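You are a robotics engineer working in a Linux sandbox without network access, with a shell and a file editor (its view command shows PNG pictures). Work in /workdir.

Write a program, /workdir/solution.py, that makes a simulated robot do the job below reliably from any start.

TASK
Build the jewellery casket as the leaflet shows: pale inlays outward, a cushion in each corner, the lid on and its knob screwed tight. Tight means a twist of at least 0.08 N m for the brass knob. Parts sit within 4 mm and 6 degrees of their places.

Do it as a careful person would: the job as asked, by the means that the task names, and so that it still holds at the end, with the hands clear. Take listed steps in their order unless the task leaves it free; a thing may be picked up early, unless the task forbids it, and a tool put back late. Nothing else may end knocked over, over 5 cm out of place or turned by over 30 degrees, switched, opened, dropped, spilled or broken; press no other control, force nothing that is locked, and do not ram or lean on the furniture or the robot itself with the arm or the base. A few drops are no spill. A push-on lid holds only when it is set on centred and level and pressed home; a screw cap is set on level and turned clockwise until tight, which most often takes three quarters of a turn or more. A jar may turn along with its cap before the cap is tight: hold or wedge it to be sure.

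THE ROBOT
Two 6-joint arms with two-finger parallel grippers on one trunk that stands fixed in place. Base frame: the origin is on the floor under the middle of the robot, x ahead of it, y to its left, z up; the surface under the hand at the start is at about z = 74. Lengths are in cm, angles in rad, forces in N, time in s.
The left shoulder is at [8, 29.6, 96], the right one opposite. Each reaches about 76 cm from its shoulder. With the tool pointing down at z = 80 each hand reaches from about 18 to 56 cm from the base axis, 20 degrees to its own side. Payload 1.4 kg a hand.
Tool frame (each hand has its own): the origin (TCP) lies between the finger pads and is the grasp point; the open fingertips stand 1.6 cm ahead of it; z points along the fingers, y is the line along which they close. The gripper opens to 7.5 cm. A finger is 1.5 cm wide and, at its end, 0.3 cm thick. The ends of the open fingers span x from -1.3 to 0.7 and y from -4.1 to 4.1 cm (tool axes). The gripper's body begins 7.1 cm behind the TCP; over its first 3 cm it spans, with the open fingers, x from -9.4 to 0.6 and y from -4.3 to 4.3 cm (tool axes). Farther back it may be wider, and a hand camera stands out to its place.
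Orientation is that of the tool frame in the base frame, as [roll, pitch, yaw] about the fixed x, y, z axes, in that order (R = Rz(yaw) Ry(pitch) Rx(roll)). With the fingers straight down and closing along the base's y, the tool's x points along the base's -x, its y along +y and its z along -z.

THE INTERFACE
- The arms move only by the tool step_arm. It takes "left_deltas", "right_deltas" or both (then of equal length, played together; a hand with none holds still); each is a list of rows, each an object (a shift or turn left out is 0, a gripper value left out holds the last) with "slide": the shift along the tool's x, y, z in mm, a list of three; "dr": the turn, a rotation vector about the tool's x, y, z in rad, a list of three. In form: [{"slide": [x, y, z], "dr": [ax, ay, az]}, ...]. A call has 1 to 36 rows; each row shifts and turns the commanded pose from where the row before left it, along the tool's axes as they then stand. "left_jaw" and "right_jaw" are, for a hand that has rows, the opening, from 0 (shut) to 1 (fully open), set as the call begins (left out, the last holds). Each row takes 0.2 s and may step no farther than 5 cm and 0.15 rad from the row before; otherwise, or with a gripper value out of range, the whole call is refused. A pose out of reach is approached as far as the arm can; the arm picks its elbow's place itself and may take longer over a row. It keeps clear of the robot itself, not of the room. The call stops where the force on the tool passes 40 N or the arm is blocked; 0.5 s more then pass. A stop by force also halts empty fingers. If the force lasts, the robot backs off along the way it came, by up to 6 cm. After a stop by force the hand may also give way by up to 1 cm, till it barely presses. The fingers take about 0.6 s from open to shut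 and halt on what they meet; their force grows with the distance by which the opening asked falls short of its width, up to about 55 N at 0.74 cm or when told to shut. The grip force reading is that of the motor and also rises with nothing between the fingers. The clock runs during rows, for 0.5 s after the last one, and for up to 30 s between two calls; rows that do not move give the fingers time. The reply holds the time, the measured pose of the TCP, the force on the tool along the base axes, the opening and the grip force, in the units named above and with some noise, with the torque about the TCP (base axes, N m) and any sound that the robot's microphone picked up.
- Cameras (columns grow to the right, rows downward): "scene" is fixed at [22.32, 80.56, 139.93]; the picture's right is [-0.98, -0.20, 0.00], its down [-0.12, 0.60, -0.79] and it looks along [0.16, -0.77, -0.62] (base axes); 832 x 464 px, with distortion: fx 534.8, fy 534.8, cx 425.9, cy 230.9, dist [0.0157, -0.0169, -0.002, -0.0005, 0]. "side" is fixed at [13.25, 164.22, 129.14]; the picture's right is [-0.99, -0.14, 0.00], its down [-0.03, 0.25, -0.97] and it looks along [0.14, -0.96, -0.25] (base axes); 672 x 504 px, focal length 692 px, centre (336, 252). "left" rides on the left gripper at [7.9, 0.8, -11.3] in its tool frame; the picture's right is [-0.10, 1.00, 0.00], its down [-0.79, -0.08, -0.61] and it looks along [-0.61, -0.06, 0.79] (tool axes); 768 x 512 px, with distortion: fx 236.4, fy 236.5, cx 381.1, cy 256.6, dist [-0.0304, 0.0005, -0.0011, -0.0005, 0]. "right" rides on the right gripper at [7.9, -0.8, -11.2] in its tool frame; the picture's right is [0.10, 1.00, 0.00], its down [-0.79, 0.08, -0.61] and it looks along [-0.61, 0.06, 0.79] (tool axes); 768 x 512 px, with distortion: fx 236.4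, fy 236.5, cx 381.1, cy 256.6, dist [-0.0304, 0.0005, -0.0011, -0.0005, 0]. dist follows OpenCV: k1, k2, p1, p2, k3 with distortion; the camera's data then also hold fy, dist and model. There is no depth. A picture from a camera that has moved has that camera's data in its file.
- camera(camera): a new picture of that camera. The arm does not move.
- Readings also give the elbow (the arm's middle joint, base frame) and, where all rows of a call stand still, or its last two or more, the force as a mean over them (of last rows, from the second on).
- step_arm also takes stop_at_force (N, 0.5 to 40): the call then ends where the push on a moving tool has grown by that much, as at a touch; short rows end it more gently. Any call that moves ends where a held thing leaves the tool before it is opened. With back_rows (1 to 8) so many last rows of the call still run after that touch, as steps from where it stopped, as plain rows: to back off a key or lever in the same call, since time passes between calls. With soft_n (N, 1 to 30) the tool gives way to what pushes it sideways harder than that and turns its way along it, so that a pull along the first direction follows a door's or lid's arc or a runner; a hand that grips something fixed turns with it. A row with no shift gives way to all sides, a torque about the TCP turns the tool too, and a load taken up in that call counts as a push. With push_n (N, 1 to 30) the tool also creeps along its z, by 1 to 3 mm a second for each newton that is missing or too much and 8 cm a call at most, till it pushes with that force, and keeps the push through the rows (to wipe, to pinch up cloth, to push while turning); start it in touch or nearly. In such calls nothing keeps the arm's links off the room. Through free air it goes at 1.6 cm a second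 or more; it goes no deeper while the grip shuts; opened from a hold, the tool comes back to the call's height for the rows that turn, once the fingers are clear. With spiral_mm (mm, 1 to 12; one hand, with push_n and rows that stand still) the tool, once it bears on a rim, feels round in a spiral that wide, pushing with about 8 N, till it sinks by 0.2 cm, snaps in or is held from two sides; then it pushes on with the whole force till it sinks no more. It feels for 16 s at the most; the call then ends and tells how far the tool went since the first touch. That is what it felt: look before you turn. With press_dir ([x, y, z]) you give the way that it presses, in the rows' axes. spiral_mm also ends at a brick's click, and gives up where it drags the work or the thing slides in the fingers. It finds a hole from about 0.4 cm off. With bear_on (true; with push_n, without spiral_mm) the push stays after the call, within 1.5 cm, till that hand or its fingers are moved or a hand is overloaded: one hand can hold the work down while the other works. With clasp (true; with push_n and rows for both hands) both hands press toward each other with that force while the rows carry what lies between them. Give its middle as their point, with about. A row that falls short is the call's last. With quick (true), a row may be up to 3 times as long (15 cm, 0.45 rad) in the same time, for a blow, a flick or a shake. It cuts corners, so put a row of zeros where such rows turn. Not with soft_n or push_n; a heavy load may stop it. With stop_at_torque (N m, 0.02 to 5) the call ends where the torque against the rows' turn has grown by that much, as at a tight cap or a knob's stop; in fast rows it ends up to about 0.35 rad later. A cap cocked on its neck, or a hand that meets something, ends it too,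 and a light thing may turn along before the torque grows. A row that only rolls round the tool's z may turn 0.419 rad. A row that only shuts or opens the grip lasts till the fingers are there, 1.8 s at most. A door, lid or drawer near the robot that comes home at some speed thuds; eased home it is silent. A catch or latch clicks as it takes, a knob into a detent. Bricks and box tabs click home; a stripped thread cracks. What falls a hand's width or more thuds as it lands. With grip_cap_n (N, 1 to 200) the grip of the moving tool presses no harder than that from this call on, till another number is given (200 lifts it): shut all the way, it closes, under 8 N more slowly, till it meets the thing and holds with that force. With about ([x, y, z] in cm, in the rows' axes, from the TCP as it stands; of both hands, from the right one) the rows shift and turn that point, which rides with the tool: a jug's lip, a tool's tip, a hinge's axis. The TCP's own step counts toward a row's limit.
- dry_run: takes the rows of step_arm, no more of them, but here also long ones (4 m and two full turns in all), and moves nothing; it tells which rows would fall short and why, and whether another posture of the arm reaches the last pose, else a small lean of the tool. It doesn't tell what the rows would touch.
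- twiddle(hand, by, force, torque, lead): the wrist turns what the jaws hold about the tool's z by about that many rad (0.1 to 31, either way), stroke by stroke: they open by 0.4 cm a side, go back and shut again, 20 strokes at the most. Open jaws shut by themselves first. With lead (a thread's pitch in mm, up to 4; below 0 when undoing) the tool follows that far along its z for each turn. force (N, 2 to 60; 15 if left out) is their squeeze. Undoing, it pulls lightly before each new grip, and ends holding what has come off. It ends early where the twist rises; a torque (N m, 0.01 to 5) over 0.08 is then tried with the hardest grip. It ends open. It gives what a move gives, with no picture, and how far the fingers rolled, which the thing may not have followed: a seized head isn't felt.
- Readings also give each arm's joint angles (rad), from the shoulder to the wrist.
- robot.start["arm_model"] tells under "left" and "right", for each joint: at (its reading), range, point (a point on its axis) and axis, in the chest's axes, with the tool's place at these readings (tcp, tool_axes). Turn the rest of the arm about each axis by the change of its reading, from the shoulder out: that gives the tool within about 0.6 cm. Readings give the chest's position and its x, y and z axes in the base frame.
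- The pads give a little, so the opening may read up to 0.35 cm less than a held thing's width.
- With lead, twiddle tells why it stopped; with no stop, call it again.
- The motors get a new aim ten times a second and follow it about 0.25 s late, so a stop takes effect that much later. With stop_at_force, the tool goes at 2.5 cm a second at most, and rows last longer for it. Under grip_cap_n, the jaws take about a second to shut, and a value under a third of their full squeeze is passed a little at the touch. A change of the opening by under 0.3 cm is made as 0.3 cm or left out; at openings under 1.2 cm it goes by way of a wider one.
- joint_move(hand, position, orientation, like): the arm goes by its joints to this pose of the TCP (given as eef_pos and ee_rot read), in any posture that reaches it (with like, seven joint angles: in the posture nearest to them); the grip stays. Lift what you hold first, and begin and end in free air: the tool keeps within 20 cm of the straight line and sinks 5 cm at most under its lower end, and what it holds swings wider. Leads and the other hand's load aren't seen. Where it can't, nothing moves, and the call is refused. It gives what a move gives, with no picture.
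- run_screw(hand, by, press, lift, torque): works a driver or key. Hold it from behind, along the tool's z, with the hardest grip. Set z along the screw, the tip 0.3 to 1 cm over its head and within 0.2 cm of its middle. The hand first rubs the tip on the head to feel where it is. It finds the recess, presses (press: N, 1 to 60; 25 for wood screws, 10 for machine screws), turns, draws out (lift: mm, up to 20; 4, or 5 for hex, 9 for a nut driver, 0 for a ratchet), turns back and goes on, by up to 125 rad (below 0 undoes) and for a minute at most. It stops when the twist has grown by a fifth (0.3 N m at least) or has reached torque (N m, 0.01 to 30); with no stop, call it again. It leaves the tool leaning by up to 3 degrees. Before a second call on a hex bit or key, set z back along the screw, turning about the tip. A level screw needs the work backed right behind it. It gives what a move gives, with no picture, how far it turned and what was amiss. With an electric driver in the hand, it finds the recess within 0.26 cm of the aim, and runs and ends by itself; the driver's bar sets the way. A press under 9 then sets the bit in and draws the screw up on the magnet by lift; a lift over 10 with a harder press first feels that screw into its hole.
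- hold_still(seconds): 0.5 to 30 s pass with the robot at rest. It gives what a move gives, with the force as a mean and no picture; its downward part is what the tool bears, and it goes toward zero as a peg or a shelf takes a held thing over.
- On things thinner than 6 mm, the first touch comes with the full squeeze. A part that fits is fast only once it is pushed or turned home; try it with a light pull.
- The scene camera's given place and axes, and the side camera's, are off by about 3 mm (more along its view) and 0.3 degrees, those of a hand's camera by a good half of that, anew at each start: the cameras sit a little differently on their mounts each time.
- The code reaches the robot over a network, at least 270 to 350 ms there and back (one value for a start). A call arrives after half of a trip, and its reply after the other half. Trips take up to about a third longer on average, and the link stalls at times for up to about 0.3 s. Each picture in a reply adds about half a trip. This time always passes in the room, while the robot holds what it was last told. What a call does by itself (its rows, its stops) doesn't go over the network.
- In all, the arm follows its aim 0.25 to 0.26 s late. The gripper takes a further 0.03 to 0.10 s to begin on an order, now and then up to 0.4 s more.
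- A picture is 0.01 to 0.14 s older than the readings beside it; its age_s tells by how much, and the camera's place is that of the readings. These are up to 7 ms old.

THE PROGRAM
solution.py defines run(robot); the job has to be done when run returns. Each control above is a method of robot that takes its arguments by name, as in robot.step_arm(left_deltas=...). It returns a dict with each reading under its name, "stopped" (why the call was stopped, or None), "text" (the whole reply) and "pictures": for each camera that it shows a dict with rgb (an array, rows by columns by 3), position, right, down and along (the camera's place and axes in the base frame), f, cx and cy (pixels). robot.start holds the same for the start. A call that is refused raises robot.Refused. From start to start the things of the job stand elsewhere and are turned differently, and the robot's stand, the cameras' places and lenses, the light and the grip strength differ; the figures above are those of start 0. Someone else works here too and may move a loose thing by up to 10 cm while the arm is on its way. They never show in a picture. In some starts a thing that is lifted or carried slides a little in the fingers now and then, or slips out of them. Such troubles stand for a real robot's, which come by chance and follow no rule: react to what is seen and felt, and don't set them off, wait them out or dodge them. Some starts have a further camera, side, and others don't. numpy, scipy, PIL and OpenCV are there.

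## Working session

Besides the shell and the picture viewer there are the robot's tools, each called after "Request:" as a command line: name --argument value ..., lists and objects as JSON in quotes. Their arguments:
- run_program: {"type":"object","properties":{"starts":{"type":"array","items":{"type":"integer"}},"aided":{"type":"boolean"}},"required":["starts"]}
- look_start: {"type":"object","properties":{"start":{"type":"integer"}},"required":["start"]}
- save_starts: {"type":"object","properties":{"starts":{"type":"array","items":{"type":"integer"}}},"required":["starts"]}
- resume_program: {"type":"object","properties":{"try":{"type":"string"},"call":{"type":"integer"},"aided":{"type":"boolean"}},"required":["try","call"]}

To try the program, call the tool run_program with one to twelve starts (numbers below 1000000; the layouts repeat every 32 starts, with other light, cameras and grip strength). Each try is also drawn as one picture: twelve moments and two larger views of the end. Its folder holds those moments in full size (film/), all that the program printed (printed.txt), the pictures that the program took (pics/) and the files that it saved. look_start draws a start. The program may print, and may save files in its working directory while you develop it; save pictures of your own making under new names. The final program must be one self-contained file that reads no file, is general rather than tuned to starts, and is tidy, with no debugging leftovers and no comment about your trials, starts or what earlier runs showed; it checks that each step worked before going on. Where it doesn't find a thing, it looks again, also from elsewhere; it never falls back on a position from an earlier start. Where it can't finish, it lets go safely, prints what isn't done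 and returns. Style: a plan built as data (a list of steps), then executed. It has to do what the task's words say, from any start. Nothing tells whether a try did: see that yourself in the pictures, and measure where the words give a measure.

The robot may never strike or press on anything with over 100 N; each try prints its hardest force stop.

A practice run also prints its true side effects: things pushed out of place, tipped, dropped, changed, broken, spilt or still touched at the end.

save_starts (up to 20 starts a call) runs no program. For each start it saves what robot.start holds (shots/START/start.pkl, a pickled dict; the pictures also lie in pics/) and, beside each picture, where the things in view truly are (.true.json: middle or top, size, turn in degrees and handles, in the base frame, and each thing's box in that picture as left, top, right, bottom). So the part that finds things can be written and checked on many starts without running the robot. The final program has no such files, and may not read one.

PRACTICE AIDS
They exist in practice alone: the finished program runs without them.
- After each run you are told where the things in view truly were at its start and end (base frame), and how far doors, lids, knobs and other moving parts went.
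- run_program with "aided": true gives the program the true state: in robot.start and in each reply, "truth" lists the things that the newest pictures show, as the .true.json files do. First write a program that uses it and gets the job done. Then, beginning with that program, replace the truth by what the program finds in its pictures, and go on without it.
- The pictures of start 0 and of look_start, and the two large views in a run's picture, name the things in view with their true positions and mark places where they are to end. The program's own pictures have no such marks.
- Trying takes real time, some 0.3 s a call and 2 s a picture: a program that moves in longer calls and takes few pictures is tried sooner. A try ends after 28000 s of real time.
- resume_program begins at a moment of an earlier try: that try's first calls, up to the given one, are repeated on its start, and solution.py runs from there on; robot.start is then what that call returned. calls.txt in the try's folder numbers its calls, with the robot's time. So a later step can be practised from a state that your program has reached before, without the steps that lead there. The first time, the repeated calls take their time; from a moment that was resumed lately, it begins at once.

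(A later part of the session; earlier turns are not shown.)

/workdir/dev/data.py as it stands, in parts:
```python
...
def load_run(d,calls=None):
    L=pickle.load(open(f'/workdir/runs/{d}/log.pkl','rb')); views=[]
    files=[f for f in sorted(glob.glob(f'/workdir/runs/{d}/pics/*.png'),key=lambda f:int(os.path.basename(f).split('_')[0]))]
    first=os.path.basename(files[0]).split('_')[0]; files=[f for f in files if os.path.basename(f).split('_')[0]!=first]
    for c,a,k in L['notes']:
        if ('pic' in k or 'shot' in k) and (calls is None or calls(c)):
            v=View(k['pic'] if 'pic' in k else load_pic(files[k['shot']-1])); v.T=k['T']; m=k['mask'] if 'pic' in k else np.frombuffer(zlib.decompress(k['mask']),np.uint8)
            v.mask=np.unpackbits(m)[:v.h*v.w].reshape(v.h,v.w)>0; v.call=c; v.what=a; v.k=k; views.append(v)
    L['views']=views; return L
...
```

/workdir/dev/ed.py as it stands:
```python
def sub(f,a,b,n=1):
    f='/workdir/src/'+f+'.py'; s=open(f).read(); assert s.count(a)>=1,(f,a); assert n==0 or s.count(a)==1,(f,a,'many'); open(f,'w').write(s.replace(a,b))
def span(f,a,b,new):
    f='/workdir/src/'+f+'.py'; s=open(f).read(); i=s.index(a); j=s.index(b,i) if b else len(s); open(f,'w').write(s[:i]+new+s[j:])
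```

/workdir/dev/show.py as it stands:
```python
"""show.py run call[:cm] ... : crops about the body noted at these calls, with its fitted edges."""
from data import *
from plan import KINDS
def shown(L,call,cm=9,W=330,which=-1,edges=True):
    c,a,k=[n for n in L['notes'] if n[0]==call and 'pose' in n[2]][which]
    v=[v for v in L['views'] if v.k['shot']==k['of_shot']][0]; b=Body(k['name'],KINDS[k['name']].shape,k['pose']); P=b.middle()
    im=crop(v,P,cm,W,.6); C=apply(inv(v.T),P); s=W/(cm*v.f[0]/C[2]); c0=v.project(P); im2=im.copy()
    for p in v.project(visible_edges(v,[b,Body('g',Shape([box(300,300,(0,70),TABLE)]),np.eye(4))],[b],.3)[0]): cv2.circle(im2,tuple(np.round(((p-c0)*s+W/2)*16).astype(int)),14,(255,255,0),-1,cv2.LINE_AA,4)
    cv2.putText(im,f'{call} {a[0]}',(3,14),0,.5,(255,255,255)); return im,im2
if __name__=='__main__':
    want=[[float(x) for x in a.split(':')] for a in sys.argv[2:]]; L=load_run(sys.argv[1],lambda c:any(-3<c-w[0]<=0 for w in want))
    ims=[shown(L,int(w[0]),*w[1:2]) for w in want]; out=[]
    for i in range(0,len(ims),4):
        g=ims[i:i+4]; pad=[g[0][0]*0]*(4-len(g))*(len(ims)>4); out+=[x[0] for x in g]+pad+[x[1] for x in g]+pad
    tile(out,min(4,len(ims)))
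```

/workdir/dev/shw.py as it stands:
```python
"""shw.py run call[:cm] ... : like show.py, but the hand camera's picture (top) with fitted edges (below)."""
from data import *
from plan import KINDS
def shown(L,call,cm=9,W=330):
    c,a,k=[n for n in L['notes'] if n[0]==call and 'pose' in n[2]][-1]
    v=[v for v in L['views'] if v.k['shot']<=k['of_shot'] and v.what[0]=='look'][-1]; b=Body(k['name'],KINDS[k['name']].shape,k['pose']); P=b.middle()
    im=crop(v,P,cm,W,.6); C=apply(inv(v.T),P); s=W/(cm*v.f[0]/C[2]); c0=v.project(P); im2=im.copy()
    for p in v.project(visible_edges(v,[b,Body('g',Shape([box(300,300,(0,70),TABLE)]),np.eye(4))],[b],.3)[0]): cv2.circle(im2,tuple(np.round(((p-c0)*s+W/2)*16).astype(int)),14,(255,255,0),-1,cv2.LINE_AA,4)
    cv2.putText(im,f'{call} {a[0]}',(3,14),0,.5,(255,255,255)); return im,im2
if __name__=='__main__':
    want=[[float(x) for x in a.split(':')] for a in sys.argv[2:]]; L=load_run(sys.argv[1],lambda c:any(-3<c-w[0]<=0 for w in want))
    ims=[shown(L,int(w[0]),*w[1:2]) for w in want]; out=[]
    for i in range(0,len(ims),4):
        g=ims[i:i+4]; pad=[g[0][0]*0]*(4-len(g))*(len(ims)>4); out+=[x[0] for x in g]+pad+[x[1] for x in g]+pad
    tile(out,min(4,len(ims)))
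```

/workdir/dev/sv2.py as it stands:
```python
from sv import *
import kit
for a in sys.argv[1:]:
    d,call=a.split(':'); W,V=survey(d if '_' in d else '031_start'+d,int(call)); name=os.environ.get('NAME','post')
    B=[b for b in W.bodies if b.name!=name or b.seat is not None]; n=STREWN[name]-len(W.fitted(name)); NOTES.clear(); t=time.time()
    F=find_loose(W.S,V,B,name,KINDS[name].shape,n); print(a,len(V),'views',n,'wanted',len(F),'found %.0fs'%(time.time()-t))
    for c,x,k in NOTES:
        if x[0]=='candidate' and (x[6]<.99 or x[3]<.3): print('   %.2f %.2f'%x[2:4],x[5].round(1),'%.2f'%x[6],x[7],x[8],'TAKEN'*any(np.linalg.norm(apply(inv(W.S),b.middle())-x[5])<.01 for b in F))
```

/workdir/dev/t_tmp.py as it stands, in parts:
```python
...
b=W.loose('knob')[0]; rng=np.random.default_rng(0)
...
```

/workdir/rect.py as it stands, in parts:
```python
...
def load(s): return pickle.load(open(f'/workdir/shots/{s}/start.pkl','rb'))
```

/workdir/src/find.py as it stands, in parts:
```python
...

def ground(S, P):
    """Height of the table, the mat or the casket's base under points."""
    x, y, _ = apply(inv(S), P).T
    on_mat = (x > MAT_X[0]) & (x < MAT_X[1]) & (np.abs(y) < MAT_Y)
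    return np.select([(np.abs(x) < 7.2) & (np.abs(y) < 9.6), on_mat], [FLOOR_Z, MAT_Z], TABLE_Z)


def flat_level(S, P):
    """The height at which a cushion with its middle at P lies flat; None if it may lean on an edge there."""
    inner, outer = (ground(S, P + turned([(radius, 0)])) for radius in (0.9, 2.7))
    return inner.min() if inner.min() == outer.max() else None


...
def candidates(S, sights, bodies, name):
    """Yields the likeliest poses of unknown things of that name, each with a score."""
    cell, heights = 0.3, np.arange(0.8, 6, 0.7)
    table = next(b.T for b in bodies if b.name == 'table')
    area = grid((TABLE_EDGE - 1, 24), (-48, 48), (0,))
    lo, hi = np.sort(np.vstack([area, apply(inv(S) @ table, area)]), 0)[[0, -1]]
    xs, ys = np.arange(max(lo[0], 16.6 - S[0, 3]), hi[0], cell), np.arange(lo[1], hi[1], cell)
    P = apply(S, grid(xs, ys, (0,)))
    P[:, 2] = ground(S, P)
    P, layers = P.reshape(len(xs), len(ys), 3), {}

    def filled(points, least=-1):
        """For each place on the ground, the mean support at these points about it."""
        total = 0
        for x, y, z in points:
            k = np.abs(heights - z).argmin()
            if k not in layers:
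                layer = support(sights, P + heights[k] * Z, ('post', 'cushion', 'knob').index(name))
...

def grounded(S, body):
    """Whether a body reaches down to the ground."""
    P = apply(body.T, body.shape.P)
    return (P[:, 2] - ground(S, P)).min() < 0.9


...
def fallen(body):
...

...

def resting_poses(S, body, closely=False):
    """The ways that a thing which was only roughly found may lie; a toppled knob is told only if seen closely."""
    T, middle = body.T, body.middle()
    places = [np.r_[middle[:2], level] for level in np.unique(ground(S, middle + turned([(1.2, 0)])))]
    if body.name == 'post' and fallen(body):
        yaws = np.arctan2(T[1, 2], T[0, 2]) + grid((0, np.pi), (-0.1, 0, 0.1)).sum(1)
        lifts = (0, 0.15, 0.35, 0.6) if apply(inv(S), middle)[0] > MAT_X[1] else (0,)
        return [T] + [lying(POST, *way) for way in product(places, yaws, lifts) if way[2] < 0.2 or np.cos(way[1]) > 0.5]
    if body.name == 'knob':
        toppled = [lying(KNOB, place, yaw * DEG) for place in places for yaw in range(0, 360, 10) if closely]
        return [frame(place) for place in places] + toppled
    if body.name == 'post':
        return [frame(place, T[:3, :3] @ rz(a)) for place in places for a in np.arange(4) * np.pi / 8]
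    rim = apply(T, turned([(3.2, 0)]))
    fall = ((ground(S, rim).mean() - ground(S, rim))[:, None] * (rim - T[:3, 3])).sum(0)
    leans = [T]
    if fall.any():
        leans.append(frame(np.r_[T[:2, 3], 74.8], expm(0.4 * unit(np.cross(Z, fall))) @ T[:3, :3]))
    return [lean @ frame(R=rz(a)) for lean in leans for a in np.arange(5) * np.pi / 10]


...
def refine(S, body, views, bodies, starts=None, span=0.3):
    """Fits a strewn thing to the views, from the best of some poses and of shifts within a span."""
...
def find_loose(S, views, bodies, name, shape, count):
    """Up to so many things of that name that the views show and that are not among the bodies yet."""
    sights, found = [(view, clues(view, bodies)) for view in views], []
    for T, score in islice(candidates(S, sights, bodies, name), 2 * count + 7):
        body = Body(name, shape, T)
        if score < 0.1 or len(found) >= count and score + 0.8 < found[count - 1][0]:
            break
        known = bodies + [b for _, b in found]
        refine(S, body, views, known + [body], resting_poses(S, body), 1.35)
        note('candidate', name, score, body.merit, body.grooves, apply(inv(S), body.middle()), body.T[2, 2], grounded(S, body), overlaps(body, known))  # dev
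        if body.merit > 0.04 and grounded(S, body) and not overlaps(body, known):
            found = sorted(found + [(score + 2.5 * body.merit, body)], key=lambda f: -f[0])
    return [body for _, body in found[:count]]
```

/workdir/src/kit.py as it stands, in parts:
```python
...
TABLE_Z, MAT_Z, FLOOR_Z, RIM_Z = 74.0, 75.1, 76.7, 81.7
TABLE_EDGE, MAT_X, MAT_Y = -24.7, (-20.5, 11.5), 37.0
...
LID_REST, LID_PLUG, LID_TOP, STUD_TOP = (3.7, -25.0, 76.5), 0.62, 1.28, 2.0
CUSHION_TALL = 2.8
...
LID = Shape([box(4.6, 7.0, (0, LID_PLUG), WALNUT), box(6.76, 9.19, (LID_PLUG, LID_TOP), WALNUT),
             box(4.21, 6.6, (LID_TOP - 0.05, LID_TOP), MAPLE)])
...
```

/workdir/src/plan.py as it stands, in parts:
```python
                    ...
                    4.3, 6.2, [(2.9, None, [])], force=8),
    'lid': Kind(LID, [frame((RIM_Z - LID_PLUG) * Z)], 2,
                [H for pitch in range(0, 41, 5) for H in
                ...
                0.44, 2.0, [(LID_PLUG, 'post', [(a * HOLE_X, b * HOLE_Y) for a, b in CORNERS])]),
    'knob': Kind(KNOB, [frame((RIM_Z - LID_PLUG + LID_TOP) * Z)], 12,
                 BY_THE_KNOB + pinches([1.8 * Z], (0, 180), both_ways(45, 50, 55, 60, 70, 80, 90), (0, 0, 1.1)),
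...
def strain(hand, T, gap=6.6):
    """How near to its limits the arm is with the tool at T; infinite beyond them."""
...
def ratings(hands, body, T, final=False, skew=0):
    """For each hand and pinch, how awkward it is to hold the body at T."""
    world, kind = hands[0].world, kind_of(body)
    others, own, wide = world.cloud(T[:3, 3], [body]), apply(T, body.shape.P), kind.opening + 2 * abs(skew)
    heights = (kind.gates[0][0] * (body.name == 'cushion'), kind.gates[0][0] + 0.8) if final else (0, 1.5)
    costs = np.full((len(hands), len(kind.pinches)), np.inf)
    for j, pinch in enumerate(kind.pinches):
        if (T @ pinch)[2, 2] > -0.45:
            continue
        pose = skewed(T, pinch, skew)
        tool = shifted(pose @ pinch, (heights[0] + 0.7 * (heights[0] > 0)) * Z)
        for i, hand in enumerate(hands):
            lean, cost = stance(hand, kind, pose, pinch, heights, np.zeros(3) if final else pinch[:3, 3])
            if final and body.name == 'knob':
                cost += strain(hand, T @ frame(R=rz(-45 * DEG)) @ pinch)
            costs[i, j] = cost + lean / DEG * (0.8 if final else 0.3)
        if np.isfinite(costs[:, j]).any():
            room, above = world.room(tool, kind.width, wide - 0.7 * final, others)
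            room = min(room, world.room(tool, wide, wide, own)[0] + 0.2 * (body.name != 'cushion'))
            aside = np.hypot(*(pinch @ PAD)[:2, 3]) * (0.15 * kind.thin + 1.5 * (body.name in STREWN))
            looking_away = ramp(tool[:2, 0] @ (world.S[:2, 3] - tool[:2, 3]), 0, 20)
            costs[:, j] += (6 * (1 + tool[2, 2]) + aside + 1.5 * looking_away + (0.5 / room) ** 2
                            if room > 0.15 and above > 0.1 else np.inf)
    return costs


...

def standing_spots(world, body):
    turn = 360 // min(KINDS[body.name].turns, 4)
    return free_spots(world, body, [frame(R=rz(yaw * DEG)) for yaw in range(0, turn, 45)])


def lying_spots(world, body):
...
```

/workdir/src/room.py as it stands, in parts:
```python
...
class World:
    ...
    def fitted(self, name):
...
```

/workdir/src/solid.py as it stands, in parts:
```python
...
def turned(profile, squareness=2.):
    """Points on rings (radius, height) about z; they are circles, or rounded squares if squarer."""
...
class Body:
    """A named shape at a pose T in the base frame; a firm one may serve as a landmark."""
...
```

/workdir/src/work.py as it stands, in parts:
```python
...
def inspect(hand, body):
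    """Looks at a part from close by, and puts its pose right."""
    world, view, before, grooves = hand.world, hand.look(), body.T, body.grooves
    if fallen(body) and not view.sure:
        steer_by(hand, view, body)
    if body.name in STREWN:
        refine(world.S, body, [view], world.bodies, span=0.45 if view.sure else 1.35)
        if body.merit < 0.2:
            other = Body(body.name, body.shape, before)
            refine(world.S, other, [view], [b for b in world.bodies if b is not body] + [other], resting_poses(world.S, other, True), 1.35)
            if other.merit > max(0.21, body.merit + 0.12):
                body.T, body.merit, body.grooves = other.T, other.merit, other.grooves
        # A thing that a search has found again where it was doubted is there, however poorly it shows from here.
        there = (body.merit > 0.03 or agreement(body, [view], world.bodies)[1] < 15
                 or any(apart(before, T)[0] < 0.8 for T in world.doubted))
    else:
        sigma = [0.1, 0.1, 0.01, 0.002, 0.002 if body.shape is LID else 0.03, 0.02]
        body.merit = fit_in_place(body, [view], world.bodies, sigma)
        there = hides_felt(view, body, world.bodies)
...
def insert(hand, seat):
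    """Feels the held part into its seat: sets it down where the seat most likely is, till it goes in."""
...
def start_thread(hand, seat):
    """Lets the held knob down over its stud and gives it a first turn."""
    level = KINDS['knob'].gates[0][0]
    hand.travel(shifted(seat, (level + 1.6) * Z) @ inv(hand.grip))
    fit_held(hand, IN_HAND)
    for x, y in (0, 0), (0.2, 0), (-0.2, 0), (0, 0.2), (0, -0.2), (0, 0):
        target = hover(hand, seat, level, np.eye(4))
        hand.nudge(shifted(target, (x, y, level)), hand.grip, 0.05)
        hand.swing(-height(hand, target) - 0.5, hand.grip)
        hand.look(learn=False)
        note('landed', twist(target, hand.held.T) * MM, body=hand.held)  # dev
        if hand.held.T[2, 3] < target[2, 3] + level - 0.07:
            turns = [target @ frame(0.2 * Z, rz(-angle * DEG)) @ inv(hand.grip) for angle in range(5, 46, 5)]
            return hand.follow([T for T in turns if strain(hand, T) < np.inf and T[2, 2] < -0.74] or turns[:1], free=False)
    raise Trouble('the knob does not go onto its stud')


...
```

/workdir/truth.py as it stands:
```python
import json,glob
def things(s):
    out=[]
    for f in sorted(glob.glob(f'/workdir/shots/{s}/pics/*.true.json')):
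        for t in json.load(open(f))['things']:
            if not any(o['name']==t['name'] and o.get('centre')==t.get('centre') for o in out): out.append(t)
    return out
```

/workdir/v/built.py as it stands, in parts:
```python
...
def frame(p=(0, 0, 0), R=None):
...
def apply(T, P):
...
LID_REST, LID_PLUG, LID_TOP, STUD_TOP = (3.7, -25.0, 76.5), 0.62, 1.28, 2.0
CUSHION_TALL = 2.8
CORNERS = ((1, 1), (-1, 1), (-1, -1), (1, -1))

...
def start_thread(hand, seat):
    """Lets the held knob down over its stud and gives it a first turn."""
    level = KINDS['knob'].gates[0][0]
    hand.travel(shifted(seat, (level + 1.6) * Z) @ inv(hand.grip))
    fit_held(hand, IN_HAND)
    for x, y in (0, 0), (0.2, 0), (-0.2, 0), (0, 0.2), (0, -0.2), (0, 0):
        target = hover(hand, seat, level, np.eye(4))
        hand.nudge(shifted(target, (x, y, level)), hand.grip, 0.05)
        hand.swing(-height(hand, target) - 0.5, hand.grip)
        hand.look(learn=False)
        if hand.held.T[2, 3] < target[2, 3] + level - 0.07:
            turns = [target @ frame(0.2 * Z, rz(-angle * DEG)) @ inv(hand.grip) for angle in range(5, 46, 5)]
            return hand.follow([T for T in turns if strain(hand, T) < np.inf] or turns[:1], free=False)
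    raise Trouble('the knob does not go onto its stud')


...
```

Request:
resume_program --try "034_start4021" --call 1179

```text
start 4021: the program ran to its end; ended at 2428 s after 339 calls; force stops 0; side effects: none; picture: runs/037_start4021/film.png
truly, at the start (base frame, cm): corner post middle [64.9, 12.1, 74.9], turned -104.0 degrees; corner post middle [26.5, -17.6, 77.1], turned -105.0 degrees; corner post middle [36.6, -9.6, 78.2], turned 21.0 degrees; corner post middle [28.4, -12.7, 77.1], turned 123.0 degrees; long side panel middle [58.4, 24.5, 77.6], turned -90.0 degrees; long side panel middle [54.1, 24.5, 77.6], turned -90.0 degrees; short end panel middle [49.8, 24.5, 77.6], turned -90.0 degrees; short end panel middle [45.5, 24.5, 77.6], turned -90.0 degrees; long divider middle [41.2, 24.5, 76.8], turned -90.0 degrees; cross divider middle [36.9, 24.5, 76.8], turned -90.0 degrees; cross divider middle [32.6, 24.5, 76.8], turned -90.0 degrees; red velvet cushion middle [38.2, 5.2, 76.5], turned -179.0 degrees; red velvet cushion middle [40.2, -28.6, 76.5], turned 2.0 degrees; red velvet cushion middle [28.1, 9.0, 76.1], turned -31.0 degrees; red velvet cushion middle [32.8, -37.9, 76.2], turned -86.0 degrees; casket lid middle [53.7, -25.0, 77.5], turned -90.0 degrees
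truly, at the end (base frame, cm): corner post middle [42.7, -7.4, 78.6], turned -179.0 degrees; corner post middle [53.6, 8.9, 78.6], turned 1.0 degrees; corner post middle [53.9, -7.1, 78.6], turned -89.0 degrees; corner post middle [42.4, 8.6, 78.6], turned 91.0 degrees; long side panel middle [53.8, 0.9, 79.2], turned 91.0 degrees; long side panel middle [42.5, 0.6, 79.2], turned -89.0 degrees; short end panel middle [48.3, -7.2, 79.2], turned 1.0 degrees; short end panel middle [48.0, 8.8, 79.2], turned -179.0 degrees; long divider middle [48.1, 0.8, 78.4], turned -89.0 degrees; cross divider middle [48.2, -1.8, 78.4], turned 2.0 degrees; cross divider middle [48.1, 3.4, 78.4], turned 1.0 degrees; red velvet cushion middle [51.0, -4.6, 78.1], turned 91.0 degrees; red velvet cushion middle [45.2, 5.8, 78.1], turned 180.0 degrees; casket lid middle [48.3, 0.9, 82.1], turned -89.0 degrees; brass knob middle [48.5, -1.2, 83.5], turned -46.0 degrees; blue flannel middle [41.0, 72.2, 76.2], its own corners [[35.6, 71.9, 74.1], [40.4, 79.4, 74.1], [44.7, 80.0, 74.3], [40.9, 60.4, 74.6]], 20% lying open
Stopped, since no knob is found that a hand can bring to its place. Not done: fit knob, tighten knob, fit lid with knob, push_back mat
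```

```bash
cd /workdir; grep -v "follow\|scene\|look \|rebase" runs/037_start4021/notes.txt | cut -c1-220 | head -70
```

```text
[1179] CHECKPOINT post
[1179] CHECKPOINT knob
[1208] candidate knob 0.416 0.336 [0. 0. 0.] [ -7.17 -19.39  76.32] 1.0 True False
[1208] choose knob 0 0 [[1.83]]
[1208] move right [ 38.26 -15.37  76.32] [45.46  4.01 82.36] True 0.0 tool [  0.  -20.   59.9]
[1212] jaw 3.8 200 -> 3.81 0.0
[1215] inspect knob True 0.368 [0. 0. 0.] 86 [ -1.77 -19.11  12.5  -61.86  73.73  61.86]
[1215] TROUBLE the knob lies otherwise than it seemed
[1216] CHECKPOINT knob
[1216] choose knob 0 0 [[inf]]
[1216] move right [ 38.3  -16.05  76.32] [ 38.04 -20.06  76.32] False 0.0 tool [  0.    0.  119.9]
[1218] jaw 3.8 200 -> 3.81 0.0
[1220] inspect knob True 0.288 [0. 0. 0.] 85 [1.3 0.3 0.  0.  0.  0. ]
[1223] inspect knob True 0.305 [0. 0. 0.] 82 [ 4.64  0.8   0.    0.   -0.   20.  ]
[1223] TROUBLE the knob lies otherwise than it seemed
[1225] CHECKPOINT knob
[1225] choose knob 0 0 [[inf]]
[1225] move right [ 38.46 -15.94  76.32] [ 38.04 -20.06  76.32] False 0.0 tool [  0.    0.  119.9]
[1227] jaw 3.8 200 -> 3.81 0.1
[1229] inspect knob True 0.388 [0. 0. 0.] 85 [ 0.7 -0.8  0.   0.   0.   0. ]
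[1232] inspect knob True 0.285 [0. 0. 0.] 81 [-0.3  0.3  0.   0.   0.   0. ]
[1233] nudged 0.4 hover 1.847
[1235] jaw 0 20 -> 2.37 16.1
[1240] held 0.2 [ 0.74 -0.17  1.    0.    0.   -0.  ]
[1244] held 0.195 [ 0.15 -0.26 -0.    0.    0.   -0.  ]
[1247] nudged 4.6 1.5 0.4 hover 5.797
[1250] jaw 3.8 200 -> 3.77 0.0
[1254] left knob 0.436 [-0.7  0.3  0.   0.   0.   0. ]
[1254] CHECKPOINT knob
[1254] choose knob 0 0 [[4.78]]
[1254] move right [ 37.35 -18.95  76.32] [45.46  4.01 82.36] True 0.0 tool [  0.  -55.   59.9]
[1256] jaw 3.8 200 -> 3.77 0.1
[1258] inspect knob True 0.4 [0. 0. 0.] 80 [-0.6 -0.9  0.   0.   0.   0. ]
[1261] inspect knob True 0.408 [0. 0. 0.] 80 [ 0.  -0.3  0.   0.   0.   0. ]
[1263] nudged 2.2 0.7 hover 0.996
[1265] jaw 0 20 -> 2.37 15.9
[1270] held 0.314 [-1.24 -0.35  0.72  0.    0.   -0.  ]
[1274] held 0.378 [ 0.29  0.2   0.63 -0.   -0.   -0.  ]
[1277] held 0.383 [-0.39  0.04  0.54 -0.   -0.   -0.  ]
[1277] aim lid [-0.15 -0.41] 0.0
[1280] nudged ^ ^ 2.4 0.4 hover 7.807
[1282] landed [ 0.15  0.42  7.67 -0.29  0.28 -0.02]
[1285] held 0.371 [-0.24 -0.11  0.33 -0.   -0.    0.  ]
[1285] aim lid [-0.02 -0.33] 0.0
[1287] nudged ^ 1.5 0.3 hover 4.391
[1289] landed [ 2.71 -0.22  7.32 -0.54  0.16 -0.44]
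[1292] held 0.429 [-0.15  0.15  0.21  0.    0.    0.  ]
[1292] aim lid [ 0.11 -0.18] 0.0
[1298] nudged 2.2 ^ 1.6 1.2 1.1 1.0 0.4 hover 6.186
[1300] landed [-2.36 -0.39  6.34 -0.52  0.92  0.17]
[1303] jaw 3.1 200 -> 3.07 0.1
[1306] knob 2.8 -0.231 lid 0.37 [ 1.72  1.65  0.03  0.03 -0.01  0.09]
[1306] TROUBLE the knob has not stayed on its stud
[1307] CHECKPOINT knob
[1307] choose knob 0 0 [[1.51]]
[1307] move left [45.63  4.17 83.89] [45.46  4.01 82.36] True 0.0 tool [  0.  -10.  -30.1]
[1311] jaw 3.8 200 -> 3.85 0.1
[1314] inspect knob False -0.227 [0. 0. 0.] 66 [3.5 0.4 0.  0.  0.  0. ]
[1314] TROUBLE the knob is not where it was seen
[1315] CHECKPOINT knob
[1373] TROUBLE no knob is found that a hand can bring to its place
[1374] CHECKPOINT knob
[1432] TROUBLE no knob is found that a hand can bring to its place
[1433] CHECKPOINT knob
[1451] made up [  1. -10.   4.   8.  -2.  -1.]
[1492] TROUBLE no knob is found that a hand can bring to its place
[1492] GIVEUP no knob is found that a hand can bring to its place
[1493] CHECKPOINT mat
[1493] haul 1.755 left [-15.5    9.    77.05] [0. 1. 0.] [ 3.   -3.75  0.  ]
[1502] jaw 0 200 -> 2.81 52.7
```

```bash
cd /workdir/dev; python shw.py 037_start4021 1270:7 1282:7 1289:7 1300:7; grep -h "^\[[0-9]*\] landed \[" ../runs/03[1-4]*/notes.txt | cut -c1-100 | head -40
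```

```text
[1207] landed [-0.67 -0.17  5.64  0.55  1.18 -0.09]
[1424] landed [-0.91 -0.28  5.76  0.12  0.5  -0.17]
[1487] landed [-0.11 -0.65  4.54 -0.74  0.22 -0.14]
[921] landed [-0.75  0.61  6.05  0.75  0.59 -0.17]
[880] landed [-0.75  0.2   5.71  0.85  0.61 -0.1 ]
[898] landed [-0.83 -0.62  6.15  0.02  0.54 -0.31]
[801] landed [ 1.59 -1.14  9.03 -0.5   0.33 -0.41]
[810] landed [ 1.98  0.89  8.56 -0.43  0.08  0.07]
[818] landed [-2.75  0.92  7.76 -0.5   0.56 -0.14]
[825] landed [ 2.23  1.5   6.88 -0.69 -0.33 -0.  ]
[835] landed [-0.28 -2.21  6.59 -0.81  0.71 -0.36]
[856] landed [-1.22 -1.19  5.79 -0.69  0.85 -0.04]
[1174] landed [ 0.47 -0.71  5.45 -0.9   0.29 -0.19]
[986] landed [-0.8  -0.54  5.55 -0.66  1.19 -0.05]
[903] landed [-0.63 -0.48  4.72 -0.2   0.99  0.02]
[940] landed [ 0.22  0.81  5.6   0.1   1.01 -0.19]
[929] landed [-0.56  0.65  4.26  0.91  0.53 -0.11]
[868] landed [-0.19  0.35  4.97  0.17  1.06 -0.16]
[1284] landed [-1.03  0.04  5.38 -0.71  1.09  0.13]
[844] landed [-0.45 -0.65  5.61  0.38  0.92  0.28]Traceback (most recent call last):
  File "/workdir/dev/shw.py", line 11, in <module>
    want=[[float(x) for x in a.split(':')] for a in sys.argv[2:]]; L=load_run(sys.argv[1],lambda c:any(-3<c-w[0]<=0 for w in want))
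                                                                     ~~~~~~~~^^^^^^^^^^^^^^^^^^^^^^^^^^^^^^^^^^^^^^^^^^^^^^^^^^^^^^
  File "/workdir/dev/data.py", line 16, in load_run
    v.mask=np.unpackbits(m)[:v.h*v.w].reshape(v.h,v.w)>0; v.call=c; v.what=a; v.k=k; views.append(v)
           ~~~~~~~~~~~~~~~~~~~~~~~~~~~~~~~~~~^^^^^^^^^
ValueError: cannot reshape array of size 386048 into shape (512,768)
```

View /workdir/v/a.png

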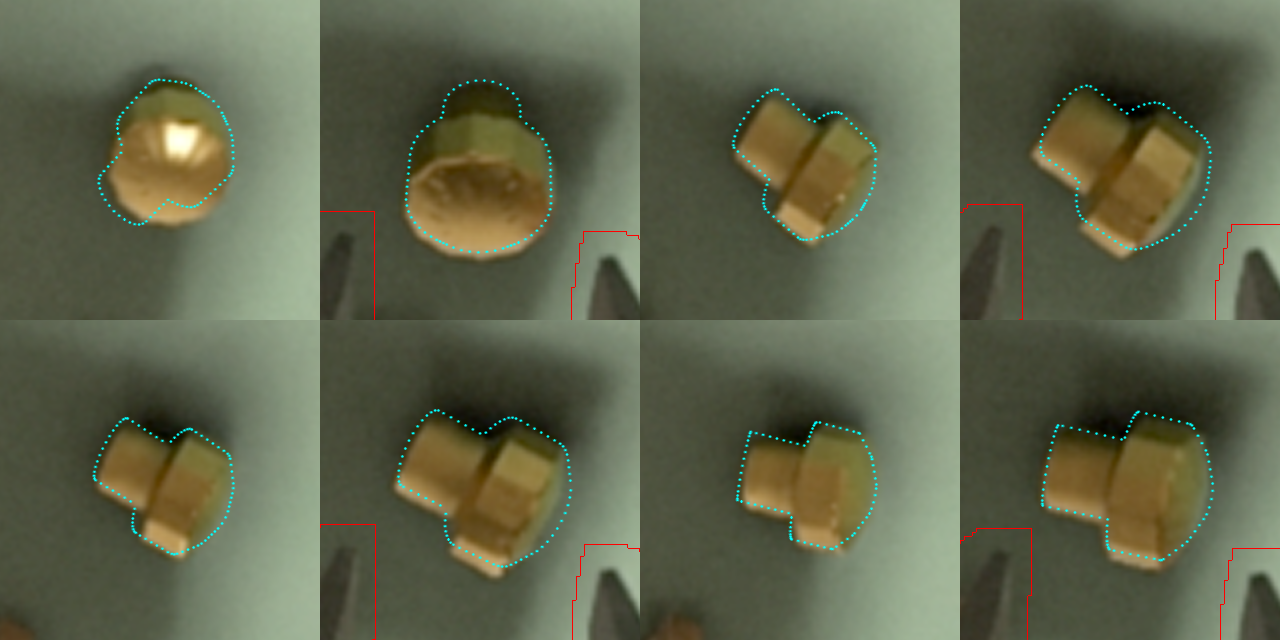

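```bash
cd /workdir; ls runs/037_start4021/pics/*.png | wc -l; ls runs/037_start4021/pics/*.png | sort -t/ -k4 -n | head -8;  python - <<'EOF'
import pickle,sys
sys.path.insert(0,'src')
L=pickle.load(open('runs/037_start4021/log.pkl','rb'))
print([(k['camera']) for n,k,r in L['log'] if n=='camera'][:8], sum(n=='camera' for n,k,r in L['log']))
print(L['start'].keys(), L['start']['pictures'].keys())
EOF
```

```text
96
runs/037_start4021/pics/1247_scene.png
runs/037_start4021/pics/1250_right.png
runs/037_start4021/pics/1253_right.png
runs/037_start4021/pics/1256_right.png
runs/037_start4021/pics/1259_right.png
runs/037_start4021/pics/1264_left.png
runs/037_start4021/pics/1267_left.png
runs/037_start4021/pics/1270_left.png
['scene', 'right', 'right', 'right', 'right', 'left', 'left', 'left'] 96
dict_keys(['stopped', 'text', 'time_s', 'left_eef_pos', 'left_ee_rot', 'left_contact_force', 'left_torque', 'left_finger_gap', 'left_finger_force', 'left_joint angles', 'left_elbow', 'right_eef_pos', 'right_ee_rot', 'right_contact_force', 'right_torque', 'right_finger_gap', 'right_finger_force', 'right_joint angles', 'right_elbow', "right joints allow a turn about the tool's z of", 'chest position', 'chest axes', 'pictures', 'arm_model']) dict_keys([])
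```

```bash
cd /workdir/dev; sed -i "s/files=\[f for f in files if os.path.basename(f).split('_')\[0\]!=first\]/files=[f for f in files if os.path.basename(f).split('_')[0]!=first or not L['start']['pictures']]/" data.py; python shw.py 037_start4021 1270:7 1282:7 1289:7 1300:7
```

```text
(no output)
```

View /workdir/v/a.png

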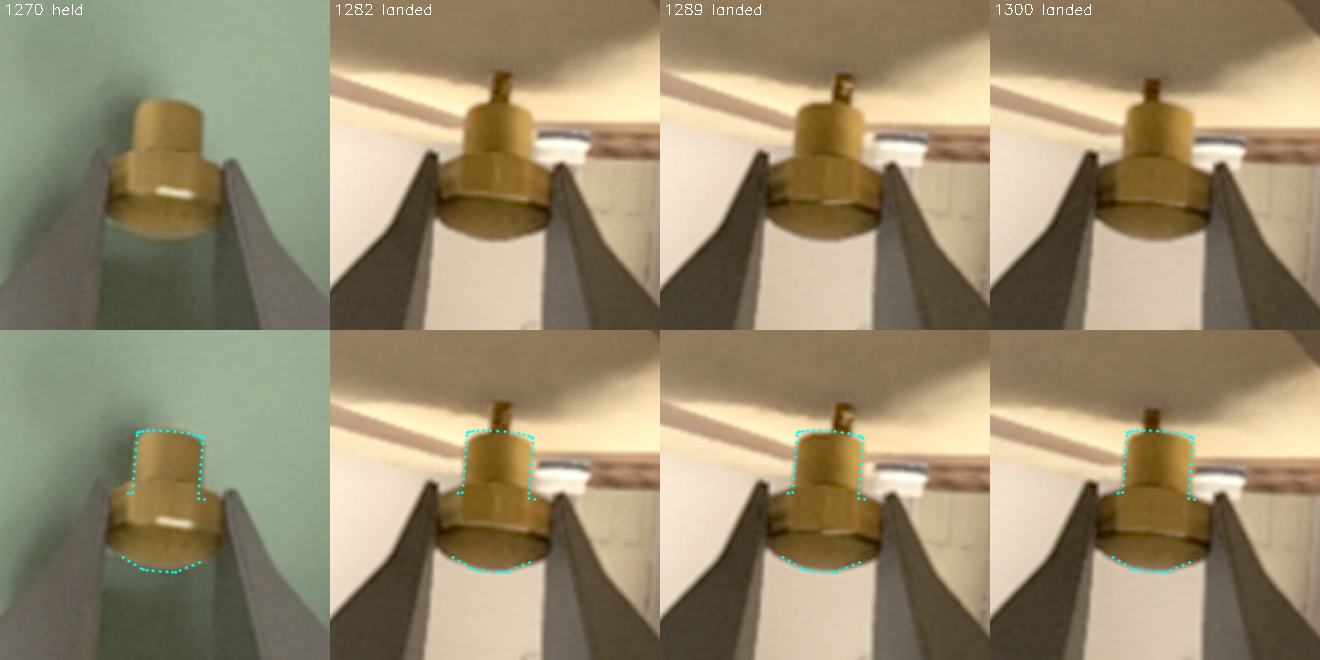

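```bash
cd /workdir/dev; cat > e_tmp.py <<'EOF'
from ed import *
span('find',"def ground(","def flat_level(",'''def ground(S, P, bodies=()):
    """Height of the table, the mat or the casket's base under points; or of its lid, if that is on and among the bodies."""
    x, y, _ = apply(inv(S), P).T
    on_mat = (x > MAT_X[0]) & (x < MAT_X[1]) & (np.abs(y) < MAT_Y)
    deck = LID_Z + LID_TOP if any(b.shape is LID and b.seat is not None for b in bodies) else FLOOR_Z
    return np.select([(np.abs(x) < 7.2) & (np.abs(y) < 9.6), on_mat], [deck, MAT_Z], TABLE_Z)


''')
sub('kit',"CUSHION_TALL = 2.8\n","LID_Z, CUSHION_TALL = RIM_Z - LID_PLUG, 2.8\n")
sub('plan',"[frame((RIM_Z - LID_PLUG) * Z)]","[frame(LID_Z * Z)]")
sub('plan',"[frame((RIM_Z - LID_PLUG + LID_TOP) * Z)]","[frame((LID_Z + LID_TOP) * Z)]")
sub('find',"    P[:, 2] = ground(S, P)\n","    P[:, 2] = ground(S, P, bodies)\n")
sub('find',"def grounded(S, body):","def grounded(S, body, bodies):")
sub('find',"(P[:, 2] - ground(S, P)).min() < 0.9","(P[:, 2] - ground(S, P, bodies)).min() < 0.9")
sub('find',"grounded(S, body), overlaps","grounded(S, body, known), overlaps")
sub('find',"and grounded(S, body) and","and grounded(S, body, known) and")
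sub('find',"def resting_poses(S, body, closely=False):","def resting_poses(S, body, bodies, closely=False):")
sub('find',"np.unique(ground(S, middle + turned([(1.2, 0)])))]","np.unique(ground(S, middle + turned([(1.2, 0)]), bodies))]")
sub('find',"resting_poses(S, body), 1.35)","resting_poses(S, body, known), 1.35)")
sub('work',"""            other = Body(body.name, body.shape, before)
            refine(world.S, other, [view], [b for b in world.bodies if b is not body] + [other], resting_poses(world.S, other, True), 1.35)
""","""            other, rest = Body(body.name, body.shape, before), [b for b in world.bodies if b is not body]
            refine(world.S, other, [view], rest + [other], resting_poses(world.S, other, rest, True), 1.35)
""")
sub('work',"strain(hand, T) < np.inf and T[2, 2] < -0.74]","strain(hand, T) < np.inf]")
sub('plan',"        if (T @ pinch)[2, 2] > -0.45:\n","        if (T @ pinch)[2, 2] > (-0.74 if final and body.name == 'knob' else -0.45):\n")
sub('plan',"""def standing_spots(world, body):
""",'''def standing_spots(world, body):
    """Upright poses on bare felt; a toppled knob is stood on the lid, where there is room for the leaning hand."""
    if body.name == 'knob' and fallen(body) and world.fitted('lid'):
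        return [world.S @ frame((0, y, LID_Z + LID_TOP), rz(yaw * DEG)) for y in (-4.5, 4.5) for yaw in ROUND]
''')
EOF
python e_tmp.py; cat sv.py | head -20; NAME=knob python sv2.py 037_start4021:1315 037_start4021:1374 037_start4021:1433;  (python t_tmp.py 0 80 180 > /tmp/a.txt &  python t_tmp.py 130 230 290; wait; cat /tmp/a.txt)
```

```text
from data import *
from work import *
def survey(d,call):
    L=load_run(d,lambda c:call-28<=c<=call)
    ck=[f for f in sorted(glob.glob(f'/workdir/runs/{d}/ck*.pkl')) if int(f[-8:-4])>=call-30][0]; W=load_ck(ck)['world']
    for b in W.bodies: b.grooves=np.zeros(3)
    V=L['views']; k=max(i for i,v in enumerate(V) if v.what[0]=='scene')
    return W,V[k:]
def feats(view,bodies):
    h, w = view.h // 2, view.w // 2
    uv = grid(np.arange(h), np.arange(w))[:, ::-1] * 2 + 0.5
    free = ~view.mask[:2 * h:2, :2 * w:2]
    mat=np.full((h,w),UNKNOWN); who=np.full((h,w),-1)
    _, mat[free], who[free], normal = cast(bodies, view.T[:3, 3], view.rays(uv[free.ravel()]))
    level = np.log(cv2.resize(view.rgb[:2 * h, :2 * w], (w, h), interpolation=cv2.INTER_AREA) + 8.)
    level -= np.median(level[mat == FELT], 0)
    return np.dstack([level[..., 0] - level[..., 1], level[..., 1] - level[..., 2], level.mean(2)]),mat,who
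if __name__=='__main__':
  for call in 31,69,140:
    W,V=survey('031_start2025',call); B=[b for b in W.bodies if b.name!='post' or upright(b.T)]
037_start4021:1315 4 views 1 wanted 0 found 2s
   0.42 -0.11 [-0.7 -1.2 83.6] 1.00 True False 
037_start4021:1374 9 views 1 wanted 1 found 3s
   0.32 0.22 [-0.6 -1.9 83.6] 1.00 True False TAKEN
037_start4021:1433 9 views 1 wanted 1 found 3s
   0.39 0.28 [-0.5 -1.7 83.6] 1.00 True False TAKEN
yaw 130
   right [ 38.3 -16.   76.3] -> [45.5  8.5 83.6] [0. 0. 1.] False 0 pick z [ 0.32 -0.38 -0.87] place z [ 0.87 -0.   -0.5 ] 9s
   left [45.5  8.5 83.6] -> [45.5  4.  83.6] [0. 0. 1.] True 0 pick z [ 0.15 -0.09 -0.98] place z [ 0.15 -0.09 -0.98] 4s
yaw 230
   right [ 38.3 -16.   76.3] -> [45.5 -0.5 83.6] [0. 0. 1.] False 0 pick z [ 0.45  0.54 -0.71] place z [-0.35  0.61 -0.71] 9s
   left [45.5 -0.5 83.6] -> [45.5  4.  83.6] [0. 0. 1.] True 0 pick z [ 0.34 -0.   -0.94] place z [ 0.3  -0.17 -0.94] 4s
yaw 290
   right [ 38.3 -16.   76.3] -> [45.5  8.5 83.6] [0. 0. 1.] False 0 pick z [-0.2   0.54 -0.82] place z [ 0.82 -0.   -0.57] 9s
   left [45.5  8.5 83.6] -> [45.5  4.  83.6] [0. 0. 1.] True 0 pick z [ 0.15 -0.09 -0.98] place z [ 0.15 -0.09 -0.98] 4s
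yaw 0
   right [ 38.3 -16.   76.3] -> [45.5  8.5 83.6] [0. 0. 1.] False 0 pick z [-0.5   0.   -0.87] place z [ 0.87 -0.   -0.5 ] 9s
   left [45.5  8.5 83.6] -> [45.5  4.  83.6] [0. 0. 1.] True 0 pick z [ 0.15 -0.09 -0.98] place z [ 0.15 -0.09 -0.98] 4s
yaw 80
   right [ 38.3 -16.   76.3] -> [ 37.4 -19.   76.3] [-0.5  0.9  0. ] False 0 pick z [-0. -0. -1.] place z [-0. -0. -1.] 11s
   right [ 37.4 -19.   76.3] -> [45.5  8.5 83.6] [0. 0. 1.] False 0 pick z [ 0.29 -0.5  -0.82] place z [ 0.82 -0.   -0.57] 9s
   left [45.5  8.5 83.6] -> [45.5  4.  83.6] [0. 0. 1.] True 0 pick z [ 0.15 -0.09 -0.98] place z [ 0.15 -0.09 -0.98] 4s
yaw 180
   left [ 38.3 -16.   76.3] -> [45.5  8.5 83.6] [0. 0. 1.] False 0 pick z [ 0.71 -0.   -0.71] place z [-0.   -0.71 -0.71] 9s
   left [45.5  8.5 83.6] -> [45.5  4.  83.6] [0. 0. 1.] True 0 pick z [ 0.15 -0.09 -0.98] place z [ 0.15 -0.09 -0.98] 3s
```

```bash
cd /workdir; cat resume.json
```

```text
{"file": "/workdir/runs/034_start4021/ck1179.pkl"}
```

Request:
resume_program --try "034_start4021" --call 1179

```text
start 4021: the program ran to its end; ended at 2474 s after 322 calls; force stops 0; side effects: none; picture: runs/038_start4021/film.png
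truly, at the start (base frame, cm): corner post middle [64.9, 12.1, 74.9], turned -104.0 degrees; corner post middle [26.5, -17.6, 77.1], turned -105.0 degrees; corner post middle [36.6, -9.6, 78.2], turned 21.0 degrees; corner post middle [28.4, -12.7, 77.1], turned 123.0 degrees; long side panel middle [58.4, 24.5, 77.6], turned -90.0 degrees; long side panel middle [54.1, 24.5, 77.6], turned -90.0 degrees; short end panel middle [49.8, 24.5, 77.6], turned -90.0 degrees; short end panel middle [45.5, 24.5, 77.6], turned -90.0 degrees; long divider middle [41.2, 24.5, 76.8], turned -90.0 degrees; cross divider middle [36.9, 24.5, 76.8], turned -90.0 degrees; cross divider middle [32.6, 24.5, 76.8], turned -90.0 degrees; red velvet cushion middle [38.2, 5.2, 76.5], turned -179.0 degrees; red velvet cushion middle [40.2, -28.6, 76.5], turned 2.0 degrees; red velvet cushion middle [28.1, 9.0, 76.1], turned -31.0 degrees; red velvet cushion middle [32.8, -37.9, 76.2], turned -86.0 degrees; casket lid middle [53.7, -25.0, 77.5], turned -90.0 degrees
truly, at the end (base frame, cm): corner post middle [42.6, -7.6, 78.6], turned -179.0 degrees; corner post middle [53.8, 8.6, 78.6], turned 1.0 degrees; corner post middle [54.0, -7.5, 78.6], turned -90.0 degrees; corner post middle [42.4, 8.4, 78.6], turned 90.0 degrees; long side panel middle [53.9, 0.6, 79.2], turned 91.0 degrees; long side panel middle [42.5, 0.4, 79.2], turned -89.0 degrees; short end panel middle [48.3, -7.5, 79.2], turned 0.0 degrees; short end panel middle [48.2, 8.5, 79.2], turned -180.0 degrees; casket lid middle [48.2, 0.5, 82.1], turned -91.0 degrees; brass knob middle [48.2, 0.5, 83.8], turned -23.0 degrees; blue flannel middle [41.0, 72.2, 76.2], its own corners [[35.6, 71.9, 74.1], [40.4, 79.4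, 74.1], [44.7, 80.0, 74.3], [40.9, 60.4, 74.6]], 20% lying open; black jar lid middle [56.0, 59.0, 74.7], turned 90.0 degrees
```

```bash
cd /workdir; grep "TROUBLE\|DONE\|GIVEUP" runs/038*/notes.txt; cp -r src v/src_bak_2320; df -h /workdir | tail -1; du -sh runs
```

```text
[1215] TROUBLE the knob lies otherwise than it seemed
[1223] TROUBLE the knob lies otherwise than it seemed
[1501] DONE
/dev/vda        252G  7.5G   74G  10% /
5.8G	runs
```

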